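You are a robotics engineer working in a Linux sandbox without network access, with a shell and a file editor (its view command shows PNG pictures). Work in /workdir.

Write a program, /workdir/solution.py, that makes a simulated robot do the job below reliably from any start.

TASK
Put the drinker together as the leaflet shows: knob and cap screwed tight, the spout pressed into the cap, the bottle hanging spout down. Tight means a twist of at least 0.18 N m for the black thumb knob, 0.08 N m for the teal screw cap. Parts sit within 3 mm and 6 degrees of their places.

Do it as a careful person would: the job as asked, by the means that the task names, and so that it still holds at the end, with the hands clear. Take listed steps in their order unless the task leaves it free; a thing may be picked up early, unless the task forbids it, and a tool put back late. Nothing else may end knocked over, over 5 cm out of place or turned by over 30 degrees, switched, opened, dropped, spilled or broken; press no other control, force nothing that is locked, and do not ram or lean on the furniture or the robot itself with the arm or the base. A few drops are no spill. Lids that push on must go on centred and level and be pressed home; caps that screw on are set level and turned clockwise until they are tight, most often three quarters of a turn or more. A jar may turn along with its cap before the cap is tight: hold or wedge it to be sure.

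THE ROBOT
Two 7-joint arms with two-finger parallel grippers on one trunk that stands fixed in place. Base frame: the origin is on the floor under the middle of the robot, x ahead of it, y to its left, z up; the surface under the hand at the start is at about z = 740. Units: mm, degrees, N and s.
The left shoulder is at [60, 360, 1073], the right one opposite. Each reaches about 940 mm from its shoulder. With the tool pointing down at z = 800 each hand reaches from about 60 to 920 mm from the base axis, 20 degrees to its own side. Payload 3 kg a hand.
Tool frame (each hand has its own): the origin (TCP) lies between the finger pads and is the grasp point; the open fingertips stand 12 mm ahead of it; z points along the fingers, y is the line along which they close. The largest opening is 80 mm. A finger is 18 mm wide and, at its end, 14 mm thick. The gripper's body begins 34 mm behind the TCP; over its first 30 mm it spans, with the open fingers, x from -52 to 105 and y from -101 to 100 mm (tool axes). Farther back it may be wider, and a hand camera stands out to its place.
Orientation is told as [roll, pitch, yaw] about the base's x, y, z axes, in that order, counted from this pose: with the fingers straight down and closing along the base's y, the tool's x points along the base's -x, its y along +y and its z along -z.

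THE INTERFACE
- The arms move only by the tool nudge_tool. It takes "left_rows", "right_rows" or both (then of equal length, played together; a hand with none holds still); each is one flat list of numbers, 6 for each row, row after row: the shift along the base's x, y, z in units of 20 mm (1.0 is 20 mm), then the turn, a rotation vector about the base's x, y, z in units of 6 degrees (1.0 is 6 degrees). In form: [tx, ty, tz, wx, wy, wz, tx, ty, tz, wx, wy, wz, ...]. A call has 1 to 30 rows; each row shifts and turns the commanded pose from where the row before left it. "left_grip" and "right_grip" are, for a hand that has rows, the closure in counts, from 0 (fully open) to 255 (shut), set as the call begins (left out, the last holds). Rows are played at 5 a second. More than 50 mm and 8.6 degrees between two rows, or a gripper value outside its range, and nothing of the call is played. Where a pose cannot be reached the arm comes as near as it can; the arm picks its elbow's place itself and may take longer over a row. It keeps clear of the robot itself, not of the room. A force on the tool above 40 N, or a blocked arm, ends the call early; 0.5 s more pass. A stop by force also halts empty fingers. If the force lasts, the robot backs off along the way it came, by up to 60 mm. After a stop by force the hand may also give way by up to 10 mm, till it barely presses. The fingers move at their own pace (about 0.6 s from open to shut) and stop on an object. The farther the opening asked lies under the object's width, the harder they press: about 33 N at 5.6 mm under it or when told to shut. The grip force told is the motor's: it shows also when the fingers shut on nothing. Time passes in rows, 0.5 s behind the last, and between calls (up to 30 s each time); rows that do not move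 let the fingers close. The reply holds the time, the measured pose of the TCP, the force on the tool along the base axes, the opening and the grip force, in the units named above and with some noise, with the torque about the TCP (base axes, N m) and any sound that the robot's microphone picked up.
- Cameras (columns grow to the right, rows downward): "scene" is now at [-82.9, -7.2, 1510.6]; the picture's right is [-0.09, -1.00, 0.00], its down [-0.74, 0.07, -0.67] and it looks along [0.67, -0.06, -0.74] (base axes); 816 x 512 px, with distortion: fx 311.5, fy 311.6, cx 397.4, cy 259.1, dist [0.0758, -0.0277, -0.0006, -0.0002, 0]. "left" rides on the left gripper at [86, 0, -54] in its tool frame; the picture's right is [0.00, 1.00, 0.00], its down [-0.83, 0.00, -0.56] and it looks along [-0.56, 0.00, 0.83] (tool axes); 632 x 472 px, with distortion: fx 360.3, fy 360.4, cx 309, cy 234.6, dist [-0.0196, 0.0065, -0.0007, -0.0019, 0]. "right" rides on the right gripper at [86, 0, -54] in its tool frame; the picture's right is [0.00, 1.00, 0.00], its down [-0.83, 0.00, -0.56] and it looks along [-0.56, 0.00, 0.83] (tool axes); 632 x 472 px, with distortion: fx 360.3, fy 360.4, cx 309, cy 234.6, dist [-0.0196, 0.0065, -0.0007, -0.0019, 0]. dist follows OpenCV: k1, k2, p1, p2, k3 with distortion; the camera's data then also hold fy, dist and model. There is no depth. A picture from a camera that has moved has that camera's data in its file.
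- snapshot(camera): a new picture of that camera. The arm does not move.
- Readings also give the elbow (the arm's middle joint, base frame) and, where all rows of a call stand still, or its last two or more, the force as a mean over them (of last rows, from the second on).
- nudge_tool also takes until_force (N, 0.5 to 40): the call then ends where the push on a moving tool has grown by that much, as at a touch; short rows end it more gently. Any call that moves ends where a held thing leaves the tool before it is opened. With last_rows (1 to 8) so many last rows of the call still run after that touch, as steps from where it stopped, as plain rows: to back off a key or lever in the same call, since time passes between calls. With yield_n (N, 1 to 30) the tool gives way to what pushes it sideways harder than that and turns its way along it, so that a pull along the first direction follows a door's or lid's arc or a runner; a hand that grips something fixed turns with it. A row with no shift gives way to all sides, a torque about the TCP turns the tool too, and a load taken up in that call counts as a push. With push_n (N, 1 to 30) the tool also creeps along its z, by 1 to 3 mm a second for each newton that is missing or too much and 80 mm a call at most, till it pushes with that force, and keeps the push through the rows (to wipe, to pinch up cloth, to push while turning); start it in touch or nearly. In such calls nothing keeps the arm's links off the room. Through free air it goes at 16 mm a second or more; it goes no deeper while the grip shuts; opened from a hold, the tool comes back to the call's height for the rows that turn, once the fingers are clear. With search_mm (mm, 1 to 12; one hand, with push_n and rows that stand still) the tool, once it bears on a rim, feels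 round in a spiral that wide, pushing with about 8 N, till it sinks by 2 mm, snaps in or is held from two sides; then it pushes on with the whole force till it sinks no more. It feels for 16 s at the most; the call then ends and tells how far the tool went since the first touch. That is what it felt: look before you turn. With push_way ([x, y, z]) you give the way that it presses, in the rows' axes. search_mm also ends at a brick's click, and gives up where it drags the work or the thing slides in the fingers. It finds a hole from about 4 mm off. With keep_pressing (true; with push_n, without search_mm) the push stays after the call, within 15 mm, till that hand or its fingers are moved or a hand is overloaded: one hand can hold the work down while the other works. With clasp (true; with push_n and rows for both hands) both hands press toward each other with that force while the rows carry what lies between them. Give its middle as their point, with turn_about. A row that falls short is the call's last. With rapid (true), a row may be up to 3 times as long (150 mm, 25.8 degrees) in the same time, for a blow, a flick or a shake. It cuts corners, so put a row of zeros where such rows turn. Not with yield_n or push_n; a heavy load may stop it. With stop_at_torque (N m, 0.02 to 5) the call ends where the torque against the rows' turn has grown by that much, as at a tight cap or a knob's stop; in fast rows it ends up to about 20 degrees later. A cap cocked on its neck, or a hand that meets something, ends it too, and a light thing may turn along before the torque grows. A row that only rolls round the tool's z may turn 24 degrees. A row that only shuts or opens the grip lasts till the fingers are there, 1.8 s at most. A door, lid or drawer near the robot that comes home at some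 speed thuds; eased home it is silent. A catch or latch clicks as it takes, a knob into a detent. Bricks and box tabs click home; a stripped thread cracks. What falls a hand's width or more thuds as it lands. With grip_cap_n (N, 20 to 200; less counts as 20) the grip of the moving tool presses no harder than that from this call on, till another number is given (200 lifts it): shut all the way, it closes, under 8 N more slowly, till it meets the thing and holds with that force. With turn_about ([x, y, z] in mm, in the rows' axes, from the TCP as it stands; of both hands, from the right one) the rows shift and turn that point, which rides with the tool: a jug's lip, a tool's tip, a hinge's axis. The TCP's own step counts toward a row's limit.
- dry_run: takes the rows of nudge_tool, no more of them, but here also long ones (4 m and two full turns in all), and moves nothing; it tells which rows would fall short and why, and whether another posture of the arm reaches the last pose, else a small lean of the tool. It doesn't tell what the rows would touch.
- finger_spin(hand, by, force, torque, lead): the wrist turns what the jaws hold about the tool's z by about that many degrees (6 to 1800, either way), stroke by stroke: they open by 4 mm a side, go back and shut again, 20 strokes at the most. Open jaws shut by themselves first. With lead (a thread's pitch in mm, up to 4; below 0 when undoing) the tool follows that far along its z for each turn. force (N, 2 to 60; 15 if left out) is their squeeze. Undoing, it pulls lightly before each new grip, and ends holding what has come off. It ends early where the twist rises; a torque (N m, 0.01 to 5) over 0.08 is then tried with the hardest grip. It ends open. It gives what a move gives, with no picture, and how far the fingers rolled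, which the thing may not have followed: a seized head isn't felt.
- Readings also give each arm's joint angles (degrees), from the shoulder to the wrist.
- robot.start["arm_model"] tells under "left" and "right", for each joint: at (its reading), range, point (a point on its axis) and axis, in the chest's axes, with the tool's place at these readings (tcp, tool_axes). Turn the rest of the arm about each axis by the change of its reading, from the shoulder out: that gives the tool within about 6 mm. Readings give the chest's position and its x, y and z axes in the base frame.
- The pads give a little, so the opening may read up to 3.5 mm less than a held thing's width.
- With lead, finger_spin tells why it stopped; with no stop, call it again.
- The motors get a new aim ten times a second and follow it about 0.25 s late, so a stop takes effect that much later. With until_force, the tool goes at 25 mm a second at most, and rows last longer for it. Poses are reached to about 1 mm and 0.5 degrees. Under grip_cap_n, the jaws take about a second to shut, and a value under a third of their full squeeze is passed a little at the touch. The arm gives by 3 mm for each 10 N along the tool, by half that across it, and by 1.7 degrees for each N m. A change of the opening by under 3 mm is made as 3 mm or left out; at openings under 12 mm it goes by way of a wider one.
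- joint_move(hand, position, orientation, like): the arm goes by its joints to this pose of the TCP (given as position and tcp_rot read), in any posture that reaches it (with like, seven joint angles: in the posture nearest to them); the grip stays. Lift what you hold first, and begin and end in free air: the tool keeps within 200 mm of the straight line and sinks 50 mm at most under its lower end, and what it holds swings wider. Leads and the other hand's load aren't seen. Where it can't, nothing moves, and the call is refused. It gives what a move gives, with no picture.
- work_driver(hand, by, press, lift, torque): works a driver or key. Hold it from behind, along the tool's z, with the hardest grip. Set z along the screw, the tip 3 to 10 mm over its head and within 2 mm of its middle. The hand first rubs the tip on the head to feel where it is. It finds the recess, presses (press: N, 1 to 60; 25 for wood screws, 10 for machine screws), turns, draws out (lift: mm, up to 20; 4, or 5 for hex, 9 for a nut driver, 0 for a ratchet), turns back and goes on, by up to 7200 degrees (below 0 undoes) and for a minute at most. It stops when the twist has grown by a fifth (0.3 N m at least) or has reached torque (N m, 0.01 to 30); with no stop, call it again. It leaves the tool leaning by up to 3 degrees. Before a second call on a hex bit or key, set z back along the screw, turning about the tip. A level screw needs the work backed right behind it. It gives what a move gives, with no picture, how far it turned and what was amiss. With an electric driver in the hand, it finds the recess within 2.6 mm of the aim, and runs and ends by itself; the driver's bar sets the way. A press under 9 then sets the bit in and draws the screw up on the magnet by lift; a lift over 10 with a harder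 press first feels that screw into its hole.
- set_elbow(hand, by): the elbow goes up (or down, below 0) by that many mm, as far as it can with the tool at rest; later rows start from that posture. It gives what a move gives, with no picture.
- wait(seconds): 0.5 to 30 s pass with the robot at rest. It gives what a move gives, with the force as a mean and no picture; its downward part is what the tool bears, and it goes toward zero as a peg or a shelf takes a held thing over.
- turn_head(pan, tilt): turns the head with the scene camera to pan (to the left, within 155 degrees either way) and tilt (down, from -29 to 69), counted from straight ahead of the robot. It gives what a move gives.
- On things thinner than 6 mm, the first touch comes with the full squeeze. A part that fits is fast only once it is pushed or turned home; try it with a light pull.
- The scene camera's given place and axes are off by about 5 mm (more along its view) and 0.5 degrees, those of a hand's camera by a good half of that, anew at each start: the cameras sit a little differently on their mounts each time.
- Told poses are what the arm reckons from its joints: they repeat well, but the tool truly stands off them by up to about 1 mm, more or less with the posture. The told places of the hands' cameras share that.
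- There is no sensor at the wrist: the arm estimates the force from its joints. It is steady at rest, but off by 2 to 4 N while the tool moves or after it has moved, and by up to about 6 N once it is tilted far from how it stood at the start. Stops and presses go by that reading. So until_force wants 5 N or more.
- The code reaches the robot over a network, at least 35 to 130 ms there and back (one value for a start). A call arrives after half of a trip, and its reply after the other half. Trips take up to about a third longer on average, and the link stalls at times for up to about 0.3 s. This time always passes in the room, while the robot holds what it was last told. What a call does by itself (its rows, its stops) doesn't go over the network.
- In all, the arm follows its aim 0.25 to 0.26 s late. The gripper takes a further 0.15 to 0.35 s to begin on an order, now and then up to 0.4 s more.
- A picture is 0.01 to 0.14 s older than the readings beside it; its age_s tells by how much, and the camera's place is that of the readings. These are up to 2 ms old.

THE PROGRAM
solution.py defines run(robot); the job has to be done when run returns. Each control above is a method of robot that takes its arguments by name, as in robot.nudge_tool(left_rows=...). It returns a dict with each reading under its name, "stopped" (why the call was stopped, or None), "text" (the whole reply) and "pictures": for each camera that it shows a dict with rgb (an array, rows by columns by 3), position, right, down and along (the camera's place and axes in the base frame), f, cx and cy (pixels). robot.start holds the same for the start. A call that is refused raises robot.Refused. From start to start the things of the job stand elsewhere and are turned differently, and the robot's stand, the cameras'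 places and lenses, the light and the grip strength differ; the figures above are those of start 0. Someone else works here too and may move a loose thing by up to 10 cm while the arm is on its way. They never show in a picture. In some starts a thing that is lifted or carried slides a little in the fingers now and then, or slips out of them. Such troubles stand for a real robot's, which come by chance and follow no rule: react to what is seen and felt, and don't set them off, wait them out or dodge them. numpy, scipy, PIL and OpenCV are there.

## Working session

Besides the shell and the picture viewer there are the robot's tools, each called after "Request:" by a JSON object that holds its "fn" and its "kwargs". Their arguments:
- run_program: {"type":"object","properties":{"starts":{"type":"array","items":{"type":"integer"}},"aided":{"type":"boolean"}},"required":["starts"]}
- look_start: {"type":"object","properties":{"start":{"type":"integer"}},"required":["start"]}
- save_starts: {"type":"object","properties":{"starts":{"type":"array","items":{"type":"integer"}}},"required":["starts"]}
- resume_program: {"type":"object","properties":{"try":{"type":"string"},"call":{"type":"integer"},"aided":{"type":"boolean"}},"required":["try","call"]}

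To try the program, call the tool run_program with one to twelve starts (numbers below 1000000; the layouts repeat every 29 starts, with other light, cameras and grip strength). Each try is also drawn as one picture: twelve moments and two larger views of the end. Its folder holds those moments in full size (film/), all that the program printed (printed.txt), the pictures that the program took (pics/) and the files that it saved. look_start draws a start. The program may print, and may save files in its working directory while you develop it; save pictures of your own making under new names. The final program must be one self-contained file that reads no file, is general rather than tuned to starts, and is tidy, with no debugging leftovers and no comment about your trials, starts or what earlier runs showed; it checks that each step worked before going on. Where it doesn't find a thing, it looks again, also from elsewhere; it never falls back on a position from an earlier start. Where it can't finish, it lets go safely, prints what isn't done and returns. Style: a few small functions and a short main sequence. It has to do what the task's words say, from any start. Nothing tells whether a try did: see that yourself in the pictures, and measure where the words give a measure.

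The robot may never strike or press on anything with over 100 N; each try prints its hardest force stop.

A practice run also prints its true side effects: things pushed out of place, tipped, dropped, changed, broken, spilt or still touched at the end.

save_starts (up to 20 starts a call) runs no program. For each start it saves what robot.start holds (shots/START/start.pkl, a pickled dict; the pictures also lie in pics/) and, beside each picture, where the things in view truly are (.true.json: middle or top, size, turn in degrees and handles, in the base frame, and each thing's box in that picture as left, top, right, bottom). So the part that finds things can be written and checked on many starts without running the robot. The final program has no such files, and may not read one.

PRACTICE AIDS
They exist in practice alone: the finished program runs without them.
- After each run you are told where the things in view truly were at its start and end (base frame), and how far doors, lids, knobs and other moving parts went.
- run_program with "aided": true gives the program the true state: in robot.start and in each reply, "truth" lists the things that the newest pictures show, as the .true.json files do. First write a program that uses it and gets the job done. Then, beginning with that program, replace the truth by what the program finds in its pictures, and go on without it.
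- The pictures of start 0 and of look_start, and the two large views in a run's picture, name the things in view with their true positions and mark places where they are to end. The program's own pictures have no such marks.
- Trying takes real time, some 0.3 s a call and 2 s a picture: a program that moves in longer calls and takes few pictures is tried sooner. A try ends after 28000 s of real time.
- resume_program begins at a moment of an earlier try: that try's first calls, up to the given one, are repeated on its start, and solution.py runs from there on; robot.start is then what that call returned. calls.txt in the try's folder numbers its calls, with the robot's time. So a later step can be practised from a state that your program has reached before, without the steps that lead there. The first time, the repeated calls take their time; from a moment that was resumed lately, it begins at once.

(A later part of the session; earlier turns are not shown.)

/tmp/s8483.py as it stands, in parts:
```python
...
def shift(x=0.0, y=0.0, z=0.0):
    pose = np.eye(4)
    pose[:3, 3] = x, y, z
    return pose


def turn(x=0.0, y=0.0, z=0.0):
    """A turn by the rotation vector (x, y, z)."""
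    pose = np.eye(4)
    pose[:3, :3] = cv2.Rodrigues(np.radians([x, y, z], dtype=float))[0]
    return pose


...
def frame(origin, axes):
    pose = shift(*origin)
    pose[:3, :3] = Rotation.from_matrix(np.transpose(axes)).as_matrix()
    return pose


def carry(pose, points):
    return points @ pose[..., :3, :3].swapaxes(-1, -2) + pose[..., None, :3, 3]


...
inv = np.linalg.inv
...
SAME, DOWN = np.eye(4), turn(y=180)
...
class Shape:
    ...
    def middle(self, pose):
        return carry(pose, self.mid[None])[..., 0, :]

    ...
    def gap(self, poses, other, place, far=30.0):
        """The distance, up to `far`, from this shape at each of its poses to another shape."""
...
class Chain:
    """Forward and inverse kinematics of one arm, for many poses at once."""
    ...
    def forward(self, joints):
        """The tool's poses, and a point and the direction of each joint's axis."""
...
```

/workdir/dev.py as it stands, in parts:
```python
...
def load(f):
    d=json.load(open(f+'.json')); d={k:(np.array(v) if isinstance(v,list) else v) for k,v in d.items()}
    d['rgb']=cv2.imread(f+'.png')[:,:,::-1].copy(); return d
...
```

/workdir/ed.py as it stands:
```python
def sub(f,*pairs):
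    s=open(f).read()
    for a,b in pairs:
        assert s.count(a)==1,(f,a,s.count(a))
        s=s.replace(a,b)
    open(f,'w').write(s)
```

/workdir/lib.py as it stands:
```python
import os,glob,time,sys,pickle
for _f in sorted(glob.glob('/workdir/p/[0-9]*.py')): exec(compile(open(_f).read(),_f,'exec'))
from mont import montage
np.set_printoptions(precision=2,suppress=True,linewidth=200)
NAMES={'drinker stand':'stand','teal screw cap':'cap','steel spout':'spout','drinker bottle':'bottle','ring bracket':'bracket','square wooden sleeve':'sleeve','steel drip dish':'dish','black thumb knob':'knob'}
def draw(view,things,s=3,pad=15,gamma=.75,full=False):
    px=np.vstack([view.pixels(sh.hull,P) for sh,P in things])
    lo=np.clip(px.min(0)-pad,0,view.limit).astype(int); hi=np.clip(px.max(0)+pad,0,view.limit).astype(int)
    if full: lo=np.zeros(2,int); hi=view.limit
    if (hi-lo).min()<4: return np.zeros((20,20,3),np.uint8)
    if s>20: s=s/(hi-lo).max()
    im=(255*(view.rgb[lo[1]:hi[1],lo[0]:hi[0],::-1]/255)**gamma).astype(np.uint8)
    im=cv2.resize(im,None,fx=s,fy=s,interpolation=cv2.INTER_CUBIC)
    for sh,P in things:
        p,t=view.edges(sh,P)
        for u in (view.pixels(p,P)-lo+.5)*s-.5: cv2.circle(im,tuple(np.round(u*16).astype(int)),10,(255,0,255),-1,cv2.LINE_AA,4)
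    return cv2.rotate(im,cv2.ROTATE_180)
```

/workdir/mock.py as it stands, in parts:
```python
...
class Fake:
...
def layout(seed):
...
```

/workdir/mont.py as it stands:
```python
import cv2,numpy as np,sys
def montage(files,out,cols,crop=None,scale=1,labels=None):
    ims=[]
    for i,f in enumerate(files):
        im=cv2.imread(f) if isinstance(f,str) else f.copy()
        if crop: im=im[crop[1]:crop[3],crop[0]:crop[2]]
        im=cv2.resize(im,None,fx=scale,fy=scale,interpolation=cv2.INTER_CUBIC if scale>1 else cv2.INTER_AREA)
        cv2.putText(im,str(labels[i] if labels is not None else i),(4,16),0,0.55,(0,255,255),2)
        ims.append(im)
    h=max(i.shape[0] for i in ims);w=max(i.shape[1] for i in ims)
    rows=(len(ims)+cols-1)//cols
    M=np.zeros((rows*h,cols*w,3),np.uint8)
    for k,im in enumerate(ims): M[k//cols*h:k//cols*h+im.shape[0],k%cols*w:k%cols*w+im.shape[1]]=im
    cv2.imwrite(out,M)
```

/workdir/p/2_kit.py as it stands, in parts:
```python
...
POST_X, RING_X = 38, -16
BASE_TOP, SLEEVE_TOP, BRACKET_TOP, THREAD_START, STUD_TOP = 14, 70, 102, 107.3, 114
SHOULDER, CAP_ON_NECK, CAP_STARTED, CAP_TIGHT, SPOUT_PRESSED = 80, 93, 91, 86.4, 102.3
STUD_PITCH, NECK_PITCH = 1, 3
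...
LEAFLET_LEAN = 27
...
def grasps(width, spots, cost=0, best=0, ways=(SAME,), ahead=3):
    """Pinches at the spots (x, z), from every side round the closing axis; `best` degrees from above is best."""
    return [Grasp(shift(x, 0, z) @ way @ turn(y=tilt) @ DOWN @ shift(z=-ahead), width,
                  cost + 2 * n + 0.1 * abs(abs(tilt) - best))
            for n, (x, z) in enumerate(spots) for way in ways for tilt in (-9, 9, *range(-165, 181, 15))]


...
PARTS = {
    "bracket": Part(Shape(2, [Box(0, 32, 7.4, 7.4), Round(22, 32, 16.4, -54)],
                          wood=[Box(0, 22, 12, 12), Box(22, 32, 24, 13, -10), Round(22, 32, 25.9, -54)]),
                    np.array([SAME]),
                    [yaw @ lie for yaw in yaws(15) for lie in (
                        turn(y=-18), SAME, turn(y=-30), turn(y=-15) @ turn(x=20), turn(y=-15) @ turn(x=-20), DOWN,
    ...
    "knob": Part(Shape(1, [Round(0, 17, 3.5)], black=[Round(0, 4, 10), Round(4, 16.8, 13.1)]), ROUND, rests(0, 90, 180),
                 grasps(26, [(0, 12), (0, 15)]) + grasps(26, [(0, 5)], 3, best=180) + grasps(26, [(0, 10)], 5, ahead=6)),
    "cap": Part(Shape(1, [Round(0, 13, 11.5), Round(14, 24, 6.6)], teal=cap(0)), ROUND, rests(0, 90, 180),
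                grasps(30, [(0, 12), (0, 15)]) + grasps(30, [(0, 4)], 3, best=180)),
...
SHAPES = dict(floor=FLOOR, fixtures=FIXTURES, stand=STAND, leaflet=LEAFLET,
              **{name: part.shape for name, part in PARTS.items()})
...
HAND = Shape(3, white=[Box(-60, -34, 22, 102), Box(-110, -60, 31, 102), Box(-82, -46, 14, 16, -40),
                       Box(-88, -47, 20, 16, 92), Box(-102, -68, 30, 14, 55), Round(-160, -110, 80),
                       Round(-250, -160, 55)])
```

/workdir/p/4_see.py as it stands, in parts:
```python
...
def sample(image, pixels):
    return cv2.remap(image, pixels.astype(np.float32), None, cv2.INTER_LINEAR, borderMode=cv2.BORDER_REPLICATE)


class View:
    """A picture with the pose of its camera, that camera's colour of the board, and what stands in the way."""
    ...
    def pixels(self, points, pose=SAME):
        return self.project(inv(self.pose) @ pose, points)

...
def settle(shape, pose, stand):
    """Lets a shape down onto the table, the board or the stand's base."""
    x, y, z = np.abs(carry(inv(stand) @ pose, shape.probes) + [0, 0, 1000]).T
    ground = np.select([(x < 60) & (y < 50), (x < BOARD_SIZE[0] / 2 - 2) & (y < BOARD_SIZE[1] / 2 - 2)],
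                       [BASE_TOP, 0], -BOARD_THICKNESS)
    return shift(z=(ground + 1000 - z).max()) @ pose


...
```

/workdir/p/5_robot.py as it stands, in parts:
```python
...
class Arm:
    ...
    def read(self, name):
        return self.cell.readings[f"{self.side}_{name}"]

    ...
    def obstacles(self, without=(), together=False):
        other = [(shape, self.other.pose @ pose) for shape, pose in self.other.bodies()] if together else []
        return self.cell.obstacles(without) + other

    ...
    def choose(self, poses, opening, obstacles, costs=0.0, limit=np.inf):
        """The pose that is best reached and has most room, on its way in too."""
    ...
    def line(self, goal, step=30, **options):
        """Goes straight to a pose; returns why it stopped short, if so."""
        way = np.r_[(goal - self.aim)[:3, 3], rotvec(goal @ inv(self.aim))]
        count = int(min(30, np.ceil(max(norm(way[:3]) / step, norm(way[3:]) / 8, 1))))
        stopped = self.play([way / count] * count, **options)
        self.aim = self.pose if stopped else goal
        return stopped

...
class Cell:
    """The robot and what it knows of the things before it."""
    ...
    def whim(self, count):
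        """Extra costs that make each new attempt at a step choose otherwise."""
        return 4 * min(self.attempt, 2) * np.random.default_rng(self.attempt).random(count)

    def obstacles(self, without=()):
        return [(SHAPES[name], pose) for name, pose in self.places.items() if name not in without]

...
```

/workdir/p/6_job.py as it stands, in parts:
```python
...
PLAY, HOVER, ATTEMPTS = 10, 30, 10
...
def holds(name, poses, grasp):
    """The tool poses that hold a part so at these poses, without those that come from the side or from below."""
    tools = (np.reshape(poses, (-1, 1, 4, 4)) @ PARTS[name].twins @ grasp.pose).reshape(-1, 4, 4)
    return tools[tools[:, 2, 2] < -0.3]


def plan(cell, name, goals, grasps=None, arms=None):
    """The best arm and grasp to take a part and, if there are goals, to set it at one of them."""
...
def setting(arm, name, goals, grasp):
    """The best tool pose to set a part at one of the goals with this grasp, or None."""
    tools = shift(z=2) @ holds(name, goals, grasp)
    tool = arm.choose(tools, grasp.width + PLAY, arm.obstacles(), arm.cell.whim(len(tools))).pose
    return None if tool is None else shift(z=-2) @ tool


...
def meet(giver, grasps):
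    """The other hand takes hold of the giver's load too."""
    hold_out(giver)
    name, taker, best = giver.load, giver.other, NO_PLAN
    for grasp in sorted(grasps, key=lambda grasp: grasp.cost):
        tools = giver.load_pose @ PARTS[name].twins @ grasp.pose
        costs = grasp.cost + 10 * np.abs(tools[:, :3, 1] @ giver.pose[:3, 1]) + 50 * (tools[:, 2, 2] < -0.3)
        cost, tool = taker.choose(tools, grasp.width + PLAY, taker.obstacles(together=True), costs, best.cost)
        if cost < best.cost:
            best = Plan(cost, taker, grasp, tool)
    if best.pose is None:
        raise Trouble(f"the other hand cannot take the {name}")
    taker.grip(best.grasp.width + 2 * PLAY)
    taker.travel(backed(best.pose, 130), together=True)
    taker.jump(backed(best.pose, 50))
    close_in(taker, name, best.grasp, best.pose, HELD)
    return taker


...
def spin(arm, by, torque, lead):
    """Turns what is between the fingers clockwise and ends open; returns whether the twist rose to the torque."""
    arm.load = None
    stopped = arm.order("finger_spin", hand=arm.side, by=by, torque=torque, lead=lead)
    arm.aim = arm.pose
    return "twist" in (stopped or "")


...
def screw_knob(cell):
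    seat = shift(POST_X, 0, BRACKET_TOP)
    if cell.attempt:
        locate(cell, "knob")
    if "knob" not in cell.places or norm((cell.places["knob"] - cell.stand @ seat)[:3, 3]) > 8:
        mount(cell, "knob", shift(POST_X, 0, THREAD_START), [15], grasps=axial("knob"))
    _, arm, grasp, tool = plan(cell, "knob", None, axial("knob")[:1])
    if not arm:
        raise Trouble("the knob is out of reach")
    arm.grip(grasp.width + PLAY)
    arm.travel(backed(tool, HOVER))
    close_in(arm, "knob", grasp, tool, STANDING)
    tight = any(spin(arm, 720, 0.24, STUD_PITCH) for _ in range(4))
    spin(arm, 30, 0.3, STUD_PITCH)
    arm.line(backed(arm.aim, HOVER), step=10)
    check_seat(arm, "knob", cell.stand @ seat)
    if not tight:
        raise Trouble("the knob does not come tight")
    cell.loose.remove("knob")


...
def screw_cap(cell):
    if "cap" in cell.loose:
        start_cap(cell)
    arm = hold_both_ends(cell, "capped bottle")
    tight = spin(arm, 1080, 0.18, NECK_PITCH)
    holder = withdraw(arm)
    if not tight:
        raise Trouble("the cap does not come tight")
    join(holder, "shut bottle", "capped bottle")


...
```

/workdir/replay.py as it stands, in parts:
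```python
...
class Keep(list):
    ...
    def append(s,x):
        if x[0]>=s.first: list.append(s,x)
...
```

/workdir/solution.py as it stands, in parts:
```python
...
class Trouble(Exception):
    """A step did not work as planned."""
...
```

```bash
cd /workdir && python3 - <<'E'
from ed import sub
sub('p/6_job.py',('''    tools = shift(z=2) @ holds(name, goals, grasp)
    tool = arm.choose(tools, grasp.width + PLAY, arm.obstacles(), arm.cell.whim(len(tools))).pose
    return None if tool is None else shift(z=-2) @ tool
''','''    tools = holds(name, goals, grasp)
    for lift in shift(z=2), SAME:
        tool = arm.choose(lift @ tools, grasp.width + PLAY, arm.obstacles(), arm.cell.whim(len(tools))).pose
        if tool is not None:
            return inv(lift) @ tool
    return None
'''),('for _ in range(4))\n    spin(arm, 30','for _ in range(6))\n    spin(arm, 30'),
('    tight = spin(arm, 1080, 0.18, NECK_PITCH)','    tight = any(spin(arm, 720, 0.18, NECK_PITCH) for _ in range(3))'))
E
cat > t57.py <<'E'
exec(open('mock.py').read().split("if __name__")[0])
ROB=Fake(); cell=ROB.cell=Cell(ROB)
name=sys.argv[1]; lay=layout(79); sx=int(sys.argv[2])
S=shift(sx,10,757); base=dict(floor=S,fixtures=S,stand=S,leaflet=S@shift(205,0,-17)@turn(y=LEAFLET_LEAN),dish=S@shift(RING_X,0,14),sleeve=S@shift(POST_X,0,14),bracket=S@shift(POST_X,0,70),knob=S@shift(POST_X,0,102))
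for x in (130,110,90,50,0,-50,-90,-110):
    row=''
    for y in (0,-25,-50,-75,-100):
        if abs(x)<80 and abs(y)<70: row+='   .  '; continue
        row+=' '
        for a in (0,45,90,135,180):
            lie=turn(z=a)@turn(y=90)
            cell.places=dict(base); cell.places[name]=p=settle(SHAPES[name],S@shift(*[x,y,0]-SHAPES[name].middle(lie))@lie,S)
            if min(SHAPES[name].gap(p[None],SHAPES[m],S)[0] for m in('stand','fixtures'))<0: row+='#'; continue
            G=[g for g in PARTS[name].grasps]
            row+='r' if plan(cell,name,None,G,[cell.arms[1]]).arm else 'l' if plan(cell,name,None,G,[cell.arms[0]]).arm else 'X'
    print(f'{x:5d}',row,flush=True)
E
export OMP_NUM_THREADS=1; timeout 550 python3 t57.py spout 473 > m0.txt 2>&1 & timeout 550 python3 t57.py spout 623 >m1.txt 2>&1; wait; cat m0.txt m1.txt
```

```text
  130  rrrrr rrrrr rrrrr rrrrr rrrrr
  110  rrrrr rrrrr rrrrr rrrrr rrrrr
   90  ##X## #XX## rrrrr rrrrr rrrrr
   50    .     .     .   rXrrr rrrrr
    0    .     .     .   r###r rrrrr
  -50    .     .     .   rrrXr rrrrr
  -90  ##r## ##rX# rrrrr rrrrr rrrlr
 -110  rrrrr rrrrr rrrrr rrrrr rrrrr
  130  rrrrr rrrrr rrrrr rrrrr rrrrr
  110  rrrrr rrrrr rrrrr rrrrr rrrrr
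   90  ##X## #XX## rrrrr rrrrr rrrrr
   50    .     .     .   rXrrr rrrrr
    0    .     .     .   r###r rrrrr
  -50    .     .     .   rrrXr rrrrr
  -90  ##r## ##rX# rrrrr rrrrr rrrrr
 -110  rrrrr rrrrr rrrrr rrrrr rrrrr
```

```bash
cd /workdir && python3 - <<'E'
from ed import sub
sub('p/6_job.py',('''    if best.pose is None:
        raise Trouble(f"the other hand cannot take the {name}")''','''    if best.pose is None or taker.load:
        raise Trouble(f"the other hand cannot take the {name}")'''))
sub('p/2_kit.py',('''                 grasps(26, [(0, 12), (0, 15)]) + grasps(26, [(0, 5)], 3, best=180) + grasps(26, [(0, 10)], 5, ahead=6)),''',
'''                 grasps(26, [(0, 12), (0, 15)]) + grasps(26, [(0, 5)], 3, best=180)
                 + grasps(26, [(0, 10)], 5, ahead=6)),'''))
E
cat > f.sh <<'E'
#!/bin/bash
cd /workdir; cat p/[1-6]*.py > solution.py; python3 -m py_compile solution.py; awk 'length>120{print "long",NR}' solution.py
python3 - <<'P'
import re,ast
s=open('solution.py').read(); t=ast.parse(s); names=set()
for n in ast.walk(t):
    if isinstance(n,(ast.FunctionDef,ast.ClassDef)): names.add(n.name)
for n in t.body:
    if isinstance(n,ast.Assign):
        for x in ast.walk(n):
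            if isinstance(x,ast.Name) and isinstance(x.ctx,ast.Store): names.add(x.id)
print('unused:',[n for n in names if len(re.findall(r'\b'+n+r'\b',s))<2], 'lines',s.count('\n'))
P
E
chmod +x f.sh; ./f.sh; grep -n -B3 -A3 '^# ------' solution.py | head -90 | cut -c1-80
```

```text
unused: ['run', 'STUD_TOP'] lines 1546
19-    """The robot would not do what it was told."""
20-
21-
22:# ---------------------------------------------------------------- poses (4 x
23-
24-def shift(x=0.0, y=0.0, z=0.0):
25-    pose = np.eye(4)
--
82-SAME, DOWN = np.eye(4), turn(y=180)
83-
84-
85:# ---------------------------------------------------------------- shapes
86-
87-class Box:
88-    def __init__(self, z0, z1, hx, hy, x=0.0, y=0.0):
--
204-        return np.minimum(gap, far)
205-
206-
207:# ---------------------------------------------------------------- the kit (
208-
209-TABLE_HEIGHT, BOARD_THICKNESS, BOARD_SIZE = 740, 17, np.array([300, 780])
210-POST_X, RING_X = 38, -16
--
293-              **{name: part.shape for name, part in PARTS.items()})
294-
295-
296:# ---------------------------------------------------------------- the hands
297-
298-CAMERA = frame([86, 0, -54], [[0, 1, 0], [-0.8268, 0, -0.5625], [-0.5625, 0,
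299-PAD_EDGES = np.array([[[-8.5, 1.5, -5.4], [-8.6, 7.0, -5.5]], [[8.55, 9.4, -
--
313-                       Round(-250, -160, 55)])
314-
315-
316:# ---------------------------------------------------------------- the arms'
317-
318-EASY_POSTURE = np.array([10.0, 0, 0, 120, 0, 60, -45])
319-LEAST_WRIST_BEND = 8
--
366-        return joints, np.where(norm(miss) < 0.003, np.minimum(joints - low,
367-
368-
369:# ---------------------------------------------------------------- pictures
370-
371-# log(red / green) and log(blue / green), counted from the board's: mean, ch
372-MATERIALS = {
--
490-        return normal, np.clip(where[best], -reach, reach), clear[best]
491-
492-
493:# ---------------------------------------------------------------- fitting s
494-
495-Fit = namedtuple("Fit", "score pose")
496-FOUND, SURE_POINTS, REACHES = 0.2, 60, (7, 5, 4, 3, 2, 2)
--
748-    return shift(*(a + b) / 2) @ turn(z=np.degrees(np.arctan2(a[0] - b[0], b
749-
750-
751:# ---------------------------------------------------------------- the arms
752-
753-STILL, CROSSING = [[0.0] * 6], 135
754-CEILING = Shape(100, air=[Box(0, 110, 400, 600)])
--
925-        return View(picture, self.pose @ CAMERA @ self.mount, self.green, ha
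926-
927-
928:# ---------------------------------------------------------------- what is w
929-
930-class Cell:
931-    """The robot and what it knows of the things before it."""
--
1092-    raise Trouble(f"the {name} was not found")
1093-
1094-
1095:# ---------------------------------------------------------------- taking a
1096-
1097-PLAY, HOVER, ATTEMPTS = 10, 30, 10
1098-FIRM, STANDING, HELD = [2, 2, 1, 0.01, 0.01, 0.7], [2, 2, 0.3, 0.3, 0.3, 3]
--
1325-    return "twist" in (stopped or "")
1326-
1327-
1328:# ---------------------------------------------------------------- the job
1329-
1330-def check_seat(arm, name, goal, base="stand"):
1331-    """Looks from two sides whether a part that was let go sits at its goal
```

```bash
cd /workdir && python3 - <<'E'
from ed import sub
sub('p/2_kit.py',('BASE_TOP, SLEEVE_TOP, BRACKET_TOP, THREAD_START, STUD_TOP = 14, 70, 102, 107.3, 114','BASE_TOP, SLEEVE_TOP, BRACKET_TOP, THREAD_START = 14, 70, 102, 107.3'))
E
./f.sh; cp solution.py final_v1.py
```

```text
unused: ['run'] lines 1546
```

Request:
{"fn": "run_program", "kwargs": {"starts": [205,206,207,208,209,210,211,212,214,215,224,222]}}

```text
start 205: the program ran to its end; ended at 855 s after 394 calls; force stops 0; side effects: none; picture: runs/030_start205/film.png
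truly, at the start (base frame, mm): steel drip dish middle [454.0, 42.0, 764.0], turned -76.0 degrees; square wooden sleeve middle [619.0, -171.0, 785.0], turned -112.0 degrees; ring bracket middle [478.0, 248.0, 766.0], turned -64.0 degrees; drinker bottle middle [465.0, -106.0, 807.0], turned -60.0 degrees; black thumb knob middle [707.0, 212.0, 765.0], turned 126.0 degrees; teal screw cap middle [669.0, -11.0, 769.0], turned -162.0 degrees; steel spout middle [445.0, -19.0, 765.0], turned 105.0 degrees; drinker stand middle [573.0, 10.0, 814.0], turned -90.0 degrees; drinker kit board middle [573.0, 10.0, 759.0], turned -90.0 degrees
truly, at the end (base frame, mm): steel drip dish middle [558.0, 9.0, 778.0], turned -166.0 degrees; square wooden sleeve middle [611.0, 9.0, 799.0], turned 0.0 degrees; ring bracket middle [579.0, 10.0, 843.0], turned -91.0 degrees; drinker bottle middle [558.0, 10.0, 889.0], turned 58.0 degrees; black thumb knob middle [611.0, 9.0, 867.0], turned 88.0 degrees; steel spout middle [558.0, 10.0, 815.0], turned 119.0 degrees
The drinker is put together.

start 206: the program ran to its end; ended at 850 s after 386 calls; force stops 0; side effects: none; picture: runs/030_start206/film.png
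truly, at the start (base frame, mm): steel drip dish middle [539.0, 148.0, 764.0], turned -56.0 degrees; square wooden sleeve middle [716.0, 201.0, 785.0], turned 78.0 degrees; ring bracket middle [648.0, 247.0, 766.0], turned -171.0 degrees; drinker bottle middle [628.0, -274.0, 807.0], turned -95.0 degrees; black thumb knob middle [537.0, 214.0, 765.0], turned 21.0 degrees; teal screw cap middle [639.0, -88.0, 769.0], turned 65.0 degrees; steel spout middle [427.0, -85.0, 765.0], turned 138.0 degrees; drinker leaflet middle [871.0, -5.0, 873.0], turned -83.0 degrees; drinker stand middle [573.0, 10.0, 814.0], turned -90.0 degrees; drinker kit board middle [573.0, 10.0, 759.0], turned -90.0 degrees
truly, at the end (base frame, mm): steel drip dish middle [557.0, 10.0, 778.0], turned -177.0 degrees; ring bracket middle [578.0, 10.0, 843.0], turned -91.0 degrees; drinker bottle middle [558.0, 10.0, 889.0], turned 11.0 degrees; black thumb knob middle [611.0, 9.0, 867.0], turned 28.0 degrees; steel spout middle [558.0, 10.0, 815.0], turned 152.0 degrees
Trouble: the bracket slipped out of the fingers
The drinker is put together.

start 207: the program ran to its end; ended at 878 s after 393 calls; force stops 0; side effects: none; picture: runs/030_start207/film.png
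truly, at the start (base frame, mm): steel drip dish middle [436.0, -135.0, 764.0], turned 174.0 degrees; square wooden sleeve middle [692.0, -24.0, 785.0], turned 116.0 degrees; ring bracket middle [528.0, 216.0, 773.0], turned -107.0 degrees; drinker bottle middle [553.0, 121.0, 807.0], turned -25.0 degrees; black thumb knob middle [690.0, 102.0, 765.0], turned 34.0 degrees; teal screw cap middle [504.0, -256.0, 769.0], turned 175.0 degrees; steel spout middle [548.0, -124.0, 765.0], turned 127.0 degrees; drinker stand middle [573.0, -40.0, 814.0], turned -90.0 degrees; drinker kit board middle [573.0, -40.0, 759.0], turned -90.0 degrees; drinker leaflet middle [871.0, -29.0, 873.0], turned -91.0 degrees
truly, at the end (base frame, mm): steel drip dish middle [557.0, -40.0, 778.0], turned -67.0 degrees; square wooden sleeve middle [611.0, -40.0, 799.0], turned 179.0 degrees; ring bracket middle [578.0, -40.0, 843.0], turned -91.0 degrees; drinker bottle middle [558.0, -40.0, 889.0], turned -21.0 degrees; black thumb knob middle [611.0, -40.0, 867.0], turned 14.0 degrees; steel spout middle [558.0, -40.0, 815.0], turned 99.0 degrees
The drinker is put together.

start 208: the program ran to its end; ended at 860 s after 396 calls; force stops 0; side effects: none; picture: runs/030_start208/film.png
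truly, at the start (base frame, mm): steel drip dish middle [793.0, -63.0, 764.0], turned -93.0 degrees; square wooden sleeve middle [619.0, 160.0, 785.0], turned -8.0 degrees; ring bracket middle [741.0, 226.0, 766.0], turned -15.0 degrees; drinker bottle middle [666.0, -107.0, 807.0], turned 140.0 degrees; black thumb knob middle [576.0, -29.0, 765.0], turned -98.0 degrees; teal screw cap middle [703.0, 137.0, 769.0], turned -33.0 degrees; steel spout middle [565.0, -105.0, 765.0], turned 19.0 degrees; drinker stand middle [673.0, 10.0, 814.0], turned -90.0 degrees; drinker kit board middle [673.0, 10.0, 759.0], turned -90.0 degrees
truly, at the end (base frame, mm): steel drip dish middle [657.0, 10.0, 778.0], turned 49.0 degrees; square wooden sleeve middle [711.0, 10.0, 799.0], turned 89.0 degrees; ring bracket middle [678.0, 10.0, 843.0], turned -91.0 degrees; drinker bottle middle [657.0, 10.0, 889.0], turned 138.0 degrees; black thumb knob middle [711.0, 10.0, 867.0], turned -167.0 degrees; steel spout middle [657.0, 10.0, 815.0], turned 157.0 degrees
The drinker is put together.

start 209: the program ran to its end; ended at 890 s after 401 calls; force stops 0; side effects: none; picture: runs/030_start209/film.png
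truly, at the start (base frame, mm): steel drip dish middle [464.0, 64.0, 764.0], turned 28.0 degrees; square wooden sleeve middle [354.0, 24.0, 785.0], turned 140.0 degrees; ring bracket middle [632.0, 216.0, 760.0], turned 100.0 degrees; drinker bottle middle [404.0, -403.0, 807.0], turned -97.0 degrees; black thumb knob middle [431.0, 132.0, 765.0], turned -131.0 degrees; teal screw cap middle [355.0, -254.0, 769.0], turned 161.0 degrees; steel spout middle [594.0, -93.0, 765.0], turned 71.0 degrees; drinker stand middle [473.0, -90.0, 814.0], turned -90.0 degrees; drinker kit board middle [473.0, -90.0, 759.0], turned -90.0 degrees; drinker leaflet middle [755.0, -59.0, 873.0], turned -86.0 degrees
truly, at the end (base frame, mm): steel drip dish middle [458.0, -89.0, 778.0], turned -62.0 degrees; square wooden sleeve middle [511.0, -91.0, 799.0], turned 89.0 degrees; ring bracket middle [478.0, -90.0, 843.0], turned -91.0 degrees; drinker bottle middle [457.0, -90.0, 889.0], turned 50.0 degrees; black thumb knob middle [511.0, -91.0, 867.0], turned 175.0 degrees; steel spout middle [457.0, -90.0, 815.0], turned 93.0 degrees
The drinker is put together.

start 210: the program ran to its end; ended at 955 s after 456 calls; force stops 0; side effects: none; picture: runs/030_start210/film.png
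truly, at the start (base frame, mm): steel drip dish middle [583.0, 239.0, 764.0], turned 153.0 degrees; square wooden sleeve middle [523.0, -150.0, 785.0], turned -149.0 degrees; ring bracket middle [424.0, 246.0, 766.0], turned -112.0 degrees; drinker bottle middle [378.0, 33.0, 807.0], turned -113.0 degrees; black thumb knob middle [516.0, 311.0, 765.0], turned -142.0 degrees; teal screw cap middle [521.0, 94.0, 769.0], turned -70.0 degrees; steel spout middle [589.0, -287.0, 765.0], turned 10.0 degrees; drinker stand middle [523.0, 10.0, 814.0], turned -90.0 degrees; drinker leaflet middle [813.0, -2.0, 873.0], turned -89.0 degrees; drinker kit board middle [523.0, 10.0, 759.0], turned -90.0 degrees
truly, at the end (base frame, mm): steel drip dish middle [506.0, 10.0, 778.0], turned 32.0 degrees; square wooden sleeve middle [561.0, 9.0, 799.0], turned 179.0 degrees; ring bracket middle [528.0, 10.0, 843.0], turned -91.0 degrees; drinker bottle middle [508.0, 10.0, 889.0], turned 75.0 degrees; black thumb knob middle [561.0, 9.0, 867.0], turned 149.0 degrees; steel spout middle [508.0, 10.0, 815.0], turned -157.0 degrees
Trouble: the spout slipped out of the fingers
The drinker is put together.

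start 211: the program ran to its end; ended at 891 s after 396 calls; force stops 0; side effects: none; picture: runs/030_start211/film.png
truly, at the start (base frame, mm): steel drip dish middle [486.0, -27.0, 764.0], turned -66.0 degrees; square wooden sleeve middle [722.0, -270.0, 785.0], turned -51.0 degrees; ring bracket middle [565.0, 117.0, 766.0], turned -6.0 degrees; drinker bottle middle [548.0, -302.0, 807.0], turned -125.0 degrees; black thumb knob middle [715.0, 8.0, 765.0], turned -90.0 degrees; teal screw cap middle [676.0, -331.0, 769.0], turned 93.0 degrees; steel spout middle [754.0, -147.0, 765.0], turned -155.0 degrees; drinker stand middle [623.0, -90.0, 814.0], turned -90.0 degrees; drinker kit board middle [623.0, -90.0, 759.0], turned -90.0 degrees
truly, at the end (base frame, mm): steel drip dish middle [607.0, -90.0, 778.0], turned 8.0 degrees; square wooden sleeve middle [661.0, -90.0, 799.0], turned -91.0 degrees; ring bracket middle [628.0, -90.0, 843.0], turned -91.0 degrees; drinker bottle middle [608.0, -91.0, 889.0], turned 10.0 degrees; black thumb knob middle [661.0, -91.0, 867.0], turned -115.0 degrees; steel spout middle [608.0, -91.0, 815.0], turned 102.0 degrees
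The drinker is put together.

start 212: the program ran to its end; ended at 832 s after 363 calls; force stops 0; side effects: none; picture: runs/030_start212/film.png
truly, at the start (base frame, mm): steel drip dish middle [515.0, 0.0, 764.0], turned -112.0 degrees; square wooden sleeve middle [577.0, 156.0, 785.0], turned -6.0 degrees; ring bracket middle [625.0, 416.0, 766.0], turned 135.0 degrees; drinker bottle middle [686.0, -127.0, 807.0], turned -46.0 degrees; black thumb knob middle [730.0, 319.0, 765.0], turned -107.0 degrees; teal screw cap middle [539.0, -163.0, 769.0], turned -36.0 degrees; steel spout middle [760.0, -34.0, 765.0], turned -164.0 degrees; drinker stand middle [623.0, 60.0, 814.0], turned -90.0 degrees; drinker kit board middle [623.0, 60.0, 759.0], turned -90.0 degrees; drinker leaflet middle [924.0, 91.0, 873.0], turned -85.0 degrees
truly, at the end (base frame, mm): steel drip dish middle [607.0, 60.0, 778.0], turned 172.0 degrees; ring bracket middle [628.0, 60.0, 843.0], turned -91.0 degrees; drinker bottle middle [608.0, 61.0, 889.0], turned -40.0 degrees; black thumb knob middle [661.0, 60.0, 867.0], turned -146.0 degrees; steel spout middle [608.0, 61.0, 815.0], turned 152.0 degrees
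The drinker is put together.

start 214: the program ran to its end; ended at 999 s after 452 calls; force stops 0; side effects: none; picture: runs/030_start214/film.png
truly, at the start (base frame, mm): steel drip dish middle [733.0, 5.0, 764.0], turned 96.0 degrees; square wooden sleeve middle [750.0, -143.0, 785.0], turned -148.0 degrees; ring bracket middle [629.0, 301.0, 766.0], turned -171.0 degrees; drinker bottle middle [677.0, 76.0, 807.0], turned -163.0 degrees; black thumb knob middle [754.0, 228.0, 765.0], turned 122.0 degrees; teal screw cap middle [686.0, -327.0, 769.0], turned -141.0 degrees; steel spout middle [517.0, -76.0, 765.0], turned -143.0 degrees; drinker stand middle [623.0, -40.0, 814.0], turned -90.0 degrees; drinker kit board middle [623.0, -40.0, 759.0], turned -90.0 degrees
truly, at the end (base frame, mm): steel drip dish middle [607.0, -40.0, 778.0], turned -99.0 degrees; square wooden sleeve middle [661.0, -41.0, 799.0], turned -92.0 degrees; ring bracket middle [628.0, -40.0, 843.0], turned -91.0 degrees; drinker bottle middle [608.0, -40.0, 889.0], turned 164.0 degrees; black thumb knob middle [661.0, -41.0, 867.0], turned 82.0 degrees; steel spout middle [608.0, -40.0, 815.0], turned -53.0 degrees
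Trouble: the spout does not go into its place
The drinker is put together.

start 215: the program ran to its end; ended at 884 s after 380 calls; force stops 0; side effects: none; picture: runs/030_start215/film.png
truly, at the start (base frame, mm): steel drip dish middle [549.0, 194.0, 764.0], turned 139.0 degrees; square wooden sleeve middle [530.0, 32.0, 785.0], turned 9.0 degrees; ring bracket middle [592.0, 318.0, 766.0], turned -104.0 degrees; drinker bottle middle [593.0, 119.0, 807.0], turned 105.0 degrees; black thumb knob middle [744.0, 278.0, 765.0], turned 126.0 degrees; teal screw cap middle [675.0, -255.0, 769.0], turned 58.0 degrees; steel spout middle [760.0, -105.0, 765.0], turned -18.0 degrees; drinker stand middle [623.0, 10.0, 814.0], turned -90.0 degrees; drinker kit board middle [623.0, 10.0, 759.0], turned -90.0 degrees
truly, at the end (base frame, mm): steel drip dish middle [607.0, 11.0, 778.0], turned 66.0 degrees; square wooden sleeve middle [661.0, 9.0, 799.0], turned -1.0 degrees; ring bracket middle [628.0, 10.0, 843.0], turned -91.0 degrees; drinker bottle middle [607.0, 10.0, 889.0], turned -133.0 degrees; black thumb knob middle [661.0, 9.0, 867.0], turned 87.0 degrees; steel spout middle [607.0, 10.0, 815.0], turned 175.0 degrees
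Trouble: the dish is no longer where it was
The drinker is put together.

start 224: the program ran to its end; ended at 906 s after 410 calls; force stops 0; side effects: none; picture: runs/030_start224/film.png
truly, at the start (base frame, mm): steel drip dish middle [726.0, 96.0, 764.0], turned 94.0 degrees; square wooden sleeve middle [644.0, 191.0, 785.0], turned 71.0 degrees; ring bracket middle [562.0, 237.0, 773.0], turned -174.0 degrees; drinker bottle middle [702.0, -198.0, 807.0], turned -94.0 degrees; black thumb knob middle [817.0, 272.0, 748.0], turned 109.0 degrees; teal screw cap middle [508.0, -196.0, 769.0], turned 120.0 degrees; steel spout middle [621.0, -200.0, 765.0], turned 73.0 degrees; drinker stand middle [623.0, 10.0, 814.0], turned -90.0 degrees; drinker kit board middle [623.0, 10.0, 759.0], turned -90.0 degrees
truly, at the end (base frame, mm): steel drip dish middle [607.0, 11.0, 778.0], turned -57.0 degrees; square wooden sleeve middle [661.0, 9.0, 799.0], turned -1.0 degrees; ring bracket middle [628.0, 10.0, 843.0], turned -92.0 degrees; drinker bottle middle [607.0, 11.0, 889.0], turned 27.0 degrees; black thumb knob middle [661.0, 9.0, 867.0], turned 126.0 degrees; steel spout middle [607.0, 11.0, 815.0], turned 152.0 degrees
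The drinker is put together.

start 222: the program ran to its end; ended at 848 s after 364 calls; force stops 0; side effects: none; picture: runs/030_start222/film.png
truly, at the start (base frame, mm): steel drip dish middle [440.0, 107.0, 764.0], turned -64.0 degrees; square wooden sleeve middle [510.0, 223.0, 785.0], turned 91.0 degrees; ring bracket middle [394.0, -77.0, 754.0], turned 90.0 degrees; drinker bottle middle [499.0, -334.0, 807.0], turned -14.0 degrees; black thumb knob middle [557.0, 296.0, 765.0], turned -145.0 degrees; teal screw cap middle [646.0, 57.0, 769.0], turned -127.0 degrees; steel spout middle [582.0, -197.0, 765.0], turned 32.0 degrees; drinker stand middle [523.0, -40.0, 814.0], turned -90.0 degrees; drinker kit board middle [523.0, -40.0, 759.0], turned -90.0 degrees; drinker leaflet middle [817.0, -67.0, 873.0], turned -95.0 degrees
truly, at the end (base frame, mm): steel drip dish middle [507.0, -40.0, 778.0], turned -169.0 degrees; square wooden sleeve middle [561.0, -41.0, 799.0], turned 89.0 degrees; ring bracket middle [528.0, -40.0, 843.0], turned -91.0 degrees; drinker bottle middle [508.0, -39.0, 889.0], turned -27.0 degrees; black thumb knob middle [561.0, -41.0, 867.0], turned 129.0 degrees; steel spout middle [508.0, -39.0, 815.0], turned 118.0 degrees
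The drinker is put together.
```

View /workdir/runs/030_start214/film.png

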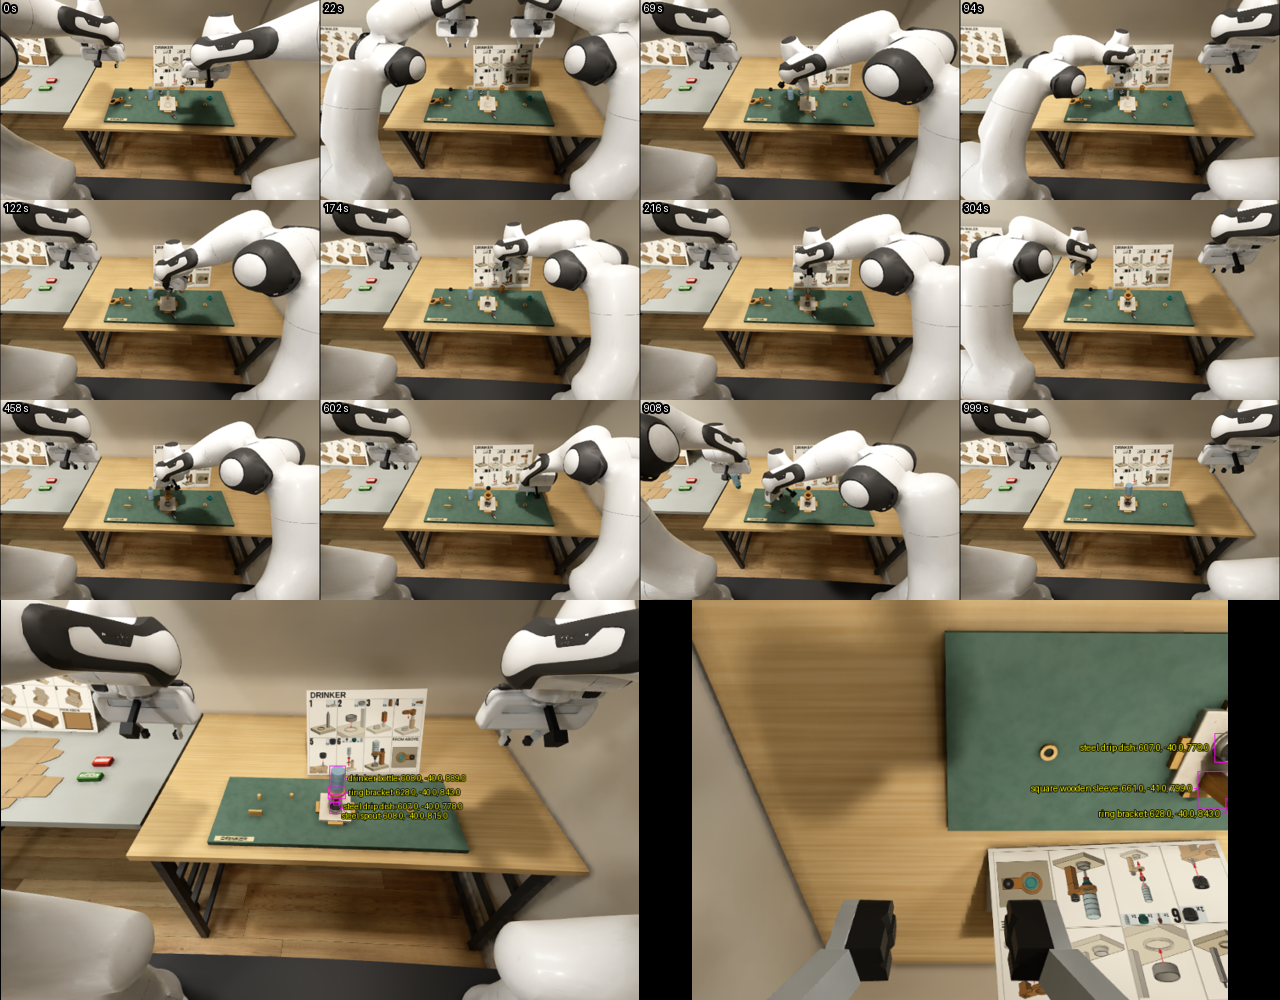

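```bash
cd /workdir && ls runs/030_start214/film; python3 - <<'E'
import cv2,glob,numpy as np
from mont import montage
ims=[];lab=[]
for d in sorted(glob.glob('runs/030_*')):
    fs=sorted(f for f in glob.glob(d+'/pics/*.png') if 'scene' not in f)
    im=cv2.imread(fs[-1]); ims.append(cv2.rotate(im[60:420,150:480],cv2.ROTATE_180)); lab.append(d[-3:])
montage(ims,'v/a.png',4,labels=lab)
E
```

```text
00_0s.png
01_22s.png
02_69s.png
03_94s.png
04_122s.png
05_174s.png
06_216s.png
07_304s.png
08_458s.png
09_602s.png
10_908s.png
11_999s.png
```

View /workdir/v/a.png

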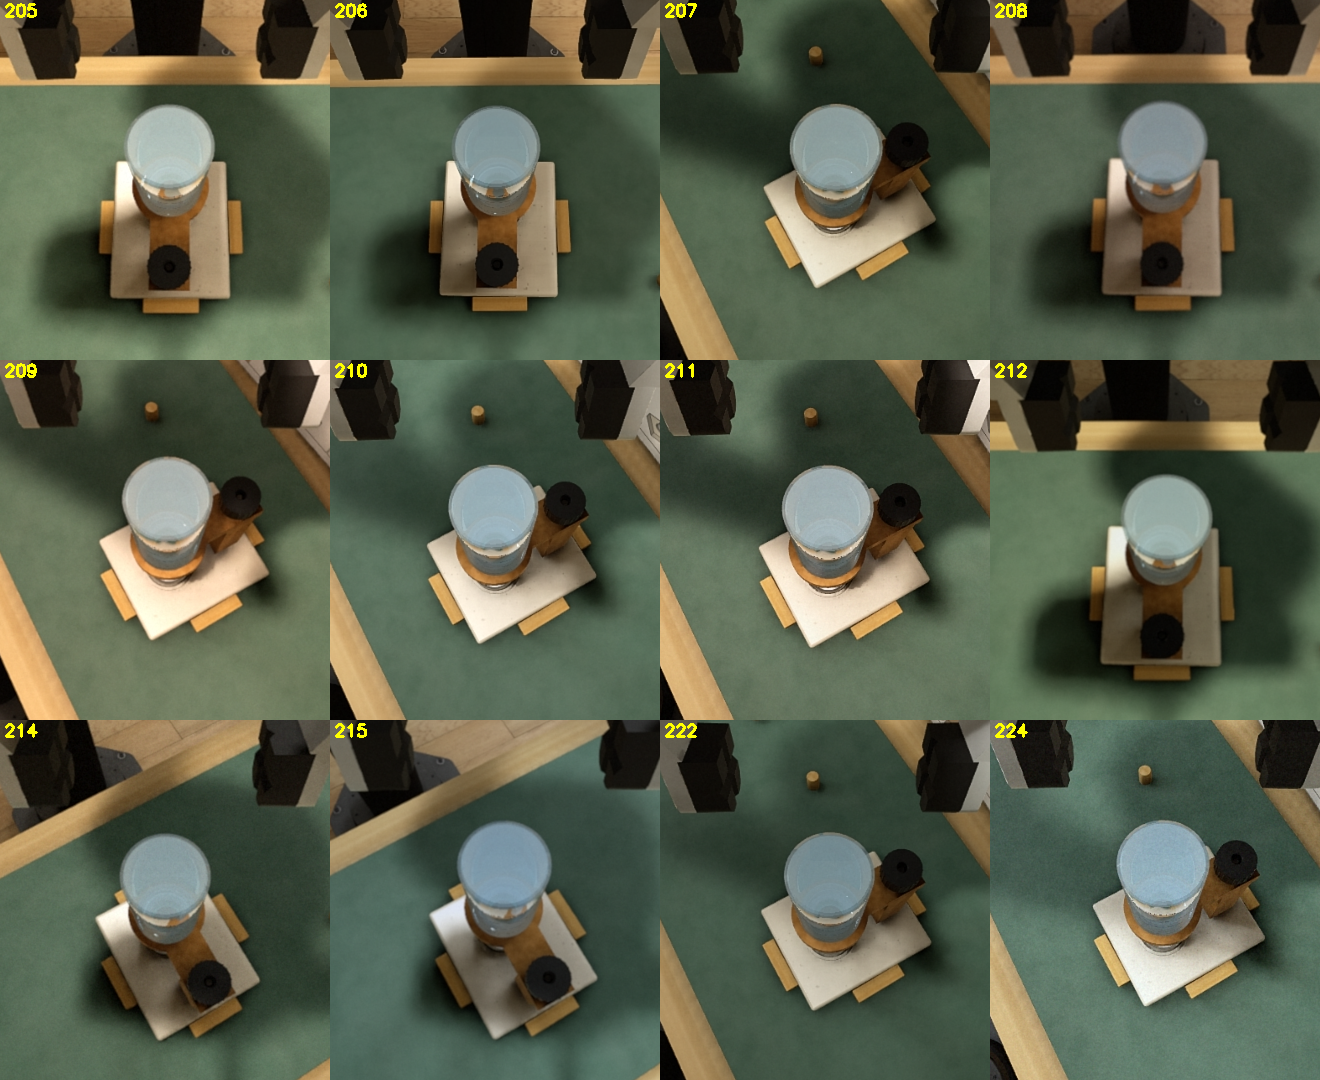

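```bash
cd /workdir && cat > t58.py <<'E'
from lib import *
import json
ims=[];lab=[]
for run,sx,sy in(('runs/030_start214',623,-40),('runs/028_start136',623,110),('runs/030_start209',473,-90),('runs/029_start131',623,60)):
    f=sorted(glob.glob(run+'/pics/*scene.png'))[1]; d=json.load(open(f[:-3]+'json')); d['rgb']=cv2.imread(f)
    v=View(d,frame(d['position'],[d[k] for k in('right','down','along')]))
    g=np.stack(np.meshgrid(np.arange(1000,-1000,-3.),np.arange(1300,200,-3.)),-1); P=np.dstack([g[...,1],g[...,0],0*g[...,0]+740])
    im=np.uint8(sample(v.rgb,v.pixels(P)))
    for y in range(-900,901,100): cv2.line(im,(int((1000-y)/3),0),(int((1000-y)/3),12 if y%500 else 400),(0,0,255),1)
    for x in range(300,1201,100): cv2.putText(im,str(x),(0,int((1300-x)/3)),0,.35,(0,0,255))
    ims.append(im); lab.append(f'{sx},{sy}')
montage(ims,'v/a.png',2,labels=lab)
E
timeout 100 python3 t58.py
```

```text
(no output)
```

View /workdir/v/a.png

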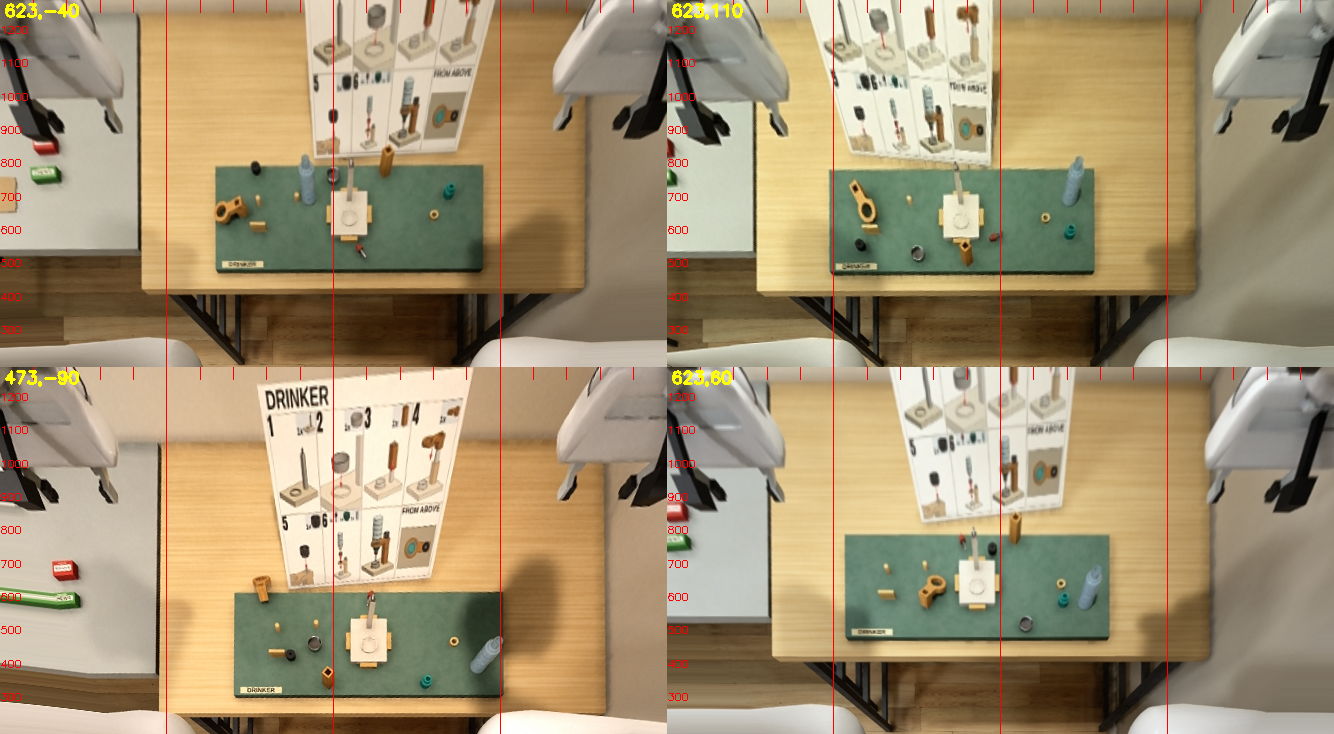

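```bash
cd /workdir && cat > t59.py <<'E'
from lib import *
for run in sorted(glob.glob('runs/02[789]_*')):
    log=pickle.load(open(run+'/log.pkl','rb')); st=log[0][2]; sy=None
    for n,k,r in log:
        for t in (not isinstance(r,str) and r.get('truth') or []):
            if 'stand' in t['name']: sy=t['centre'][1]
    ch=Chain(st['arm_model']['right'],frame(st['chest position'],st['chest axes']))
    idx=[i for i,(n,k,r) in enumerate(log) if not isinstance(r,str) and 'right_joint angles' in r]
    J=np.array([log[i][2]['right_joint angles'] for i in idx]); T,P,_=ch.forward(J)
    wall=sy-705
    e=np.array([log[i][2]['right_elbow'][1] for i in idx])-70-wall; w=P[:,4:,1].min(1)-70-wall; h=carry(T,HAND.hull)[...,1].min(1)-wall
    if min(e.min(),w.min(),h.min())<130: print(run[5:],sy,f'elbow {e.min():.0f}@{idx[e.argmin()]} x{log[idx[e.argmin()]][2]["right_elbow"][0]:.0f} wrist {w.min():.0f}@{idx[w.argmin()]} hand {h.min():.0f}@{idx[h.argmin()]}')
E
timeout 500 python3 t59.py
```

```text
027_start121 10.0 elbow 206@323 x236 wrist 113@323 hand 139@323
027_start123 10.0 elbow 220@355 x189 wrist 111@356 hand 139@356
027_start125 60.0 elbow 175@292 x229 wrist 114@293 hand 139@292
027_start128 10.0 elbow 206@302 x238 wrist 113@303 hand 140@302
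027_start89 10.0 elbow 213@444 x217 wrist 109@222 hand 136@222
028_start133 10.0 elbow 208@495 x238 wrist 113@495 hand 139@496
028_start136 110.0 elbow 149@340 x239 wrist 125@2 hand 93@2
028_start139 10.0 elbow 222@350 x184 wrist 113@350 hand 138@350
029_start130 10.0 elbow 205@348 x235 wrist 113@349 hand 139@348
029_start131 60.0 elbow 180@347 x234 wrist 59@262 hand 27@262
029_start133 10.0 elbow 208@355 x235 wrist 114@355 hand 140@355
029_start138 10.0 elbow 212@328 x217 wrist 112@329 hand 139@329
029_start141 10.0 elbow 228@425 x153 wrist 112@425 hand 138@425
029_start143 60.0 elbow 181@293 x208 wrist 113@292 hand 139@292
029_start147 10.0 elbow 212@291 x218 wrist 113@291 hand 139@290
```

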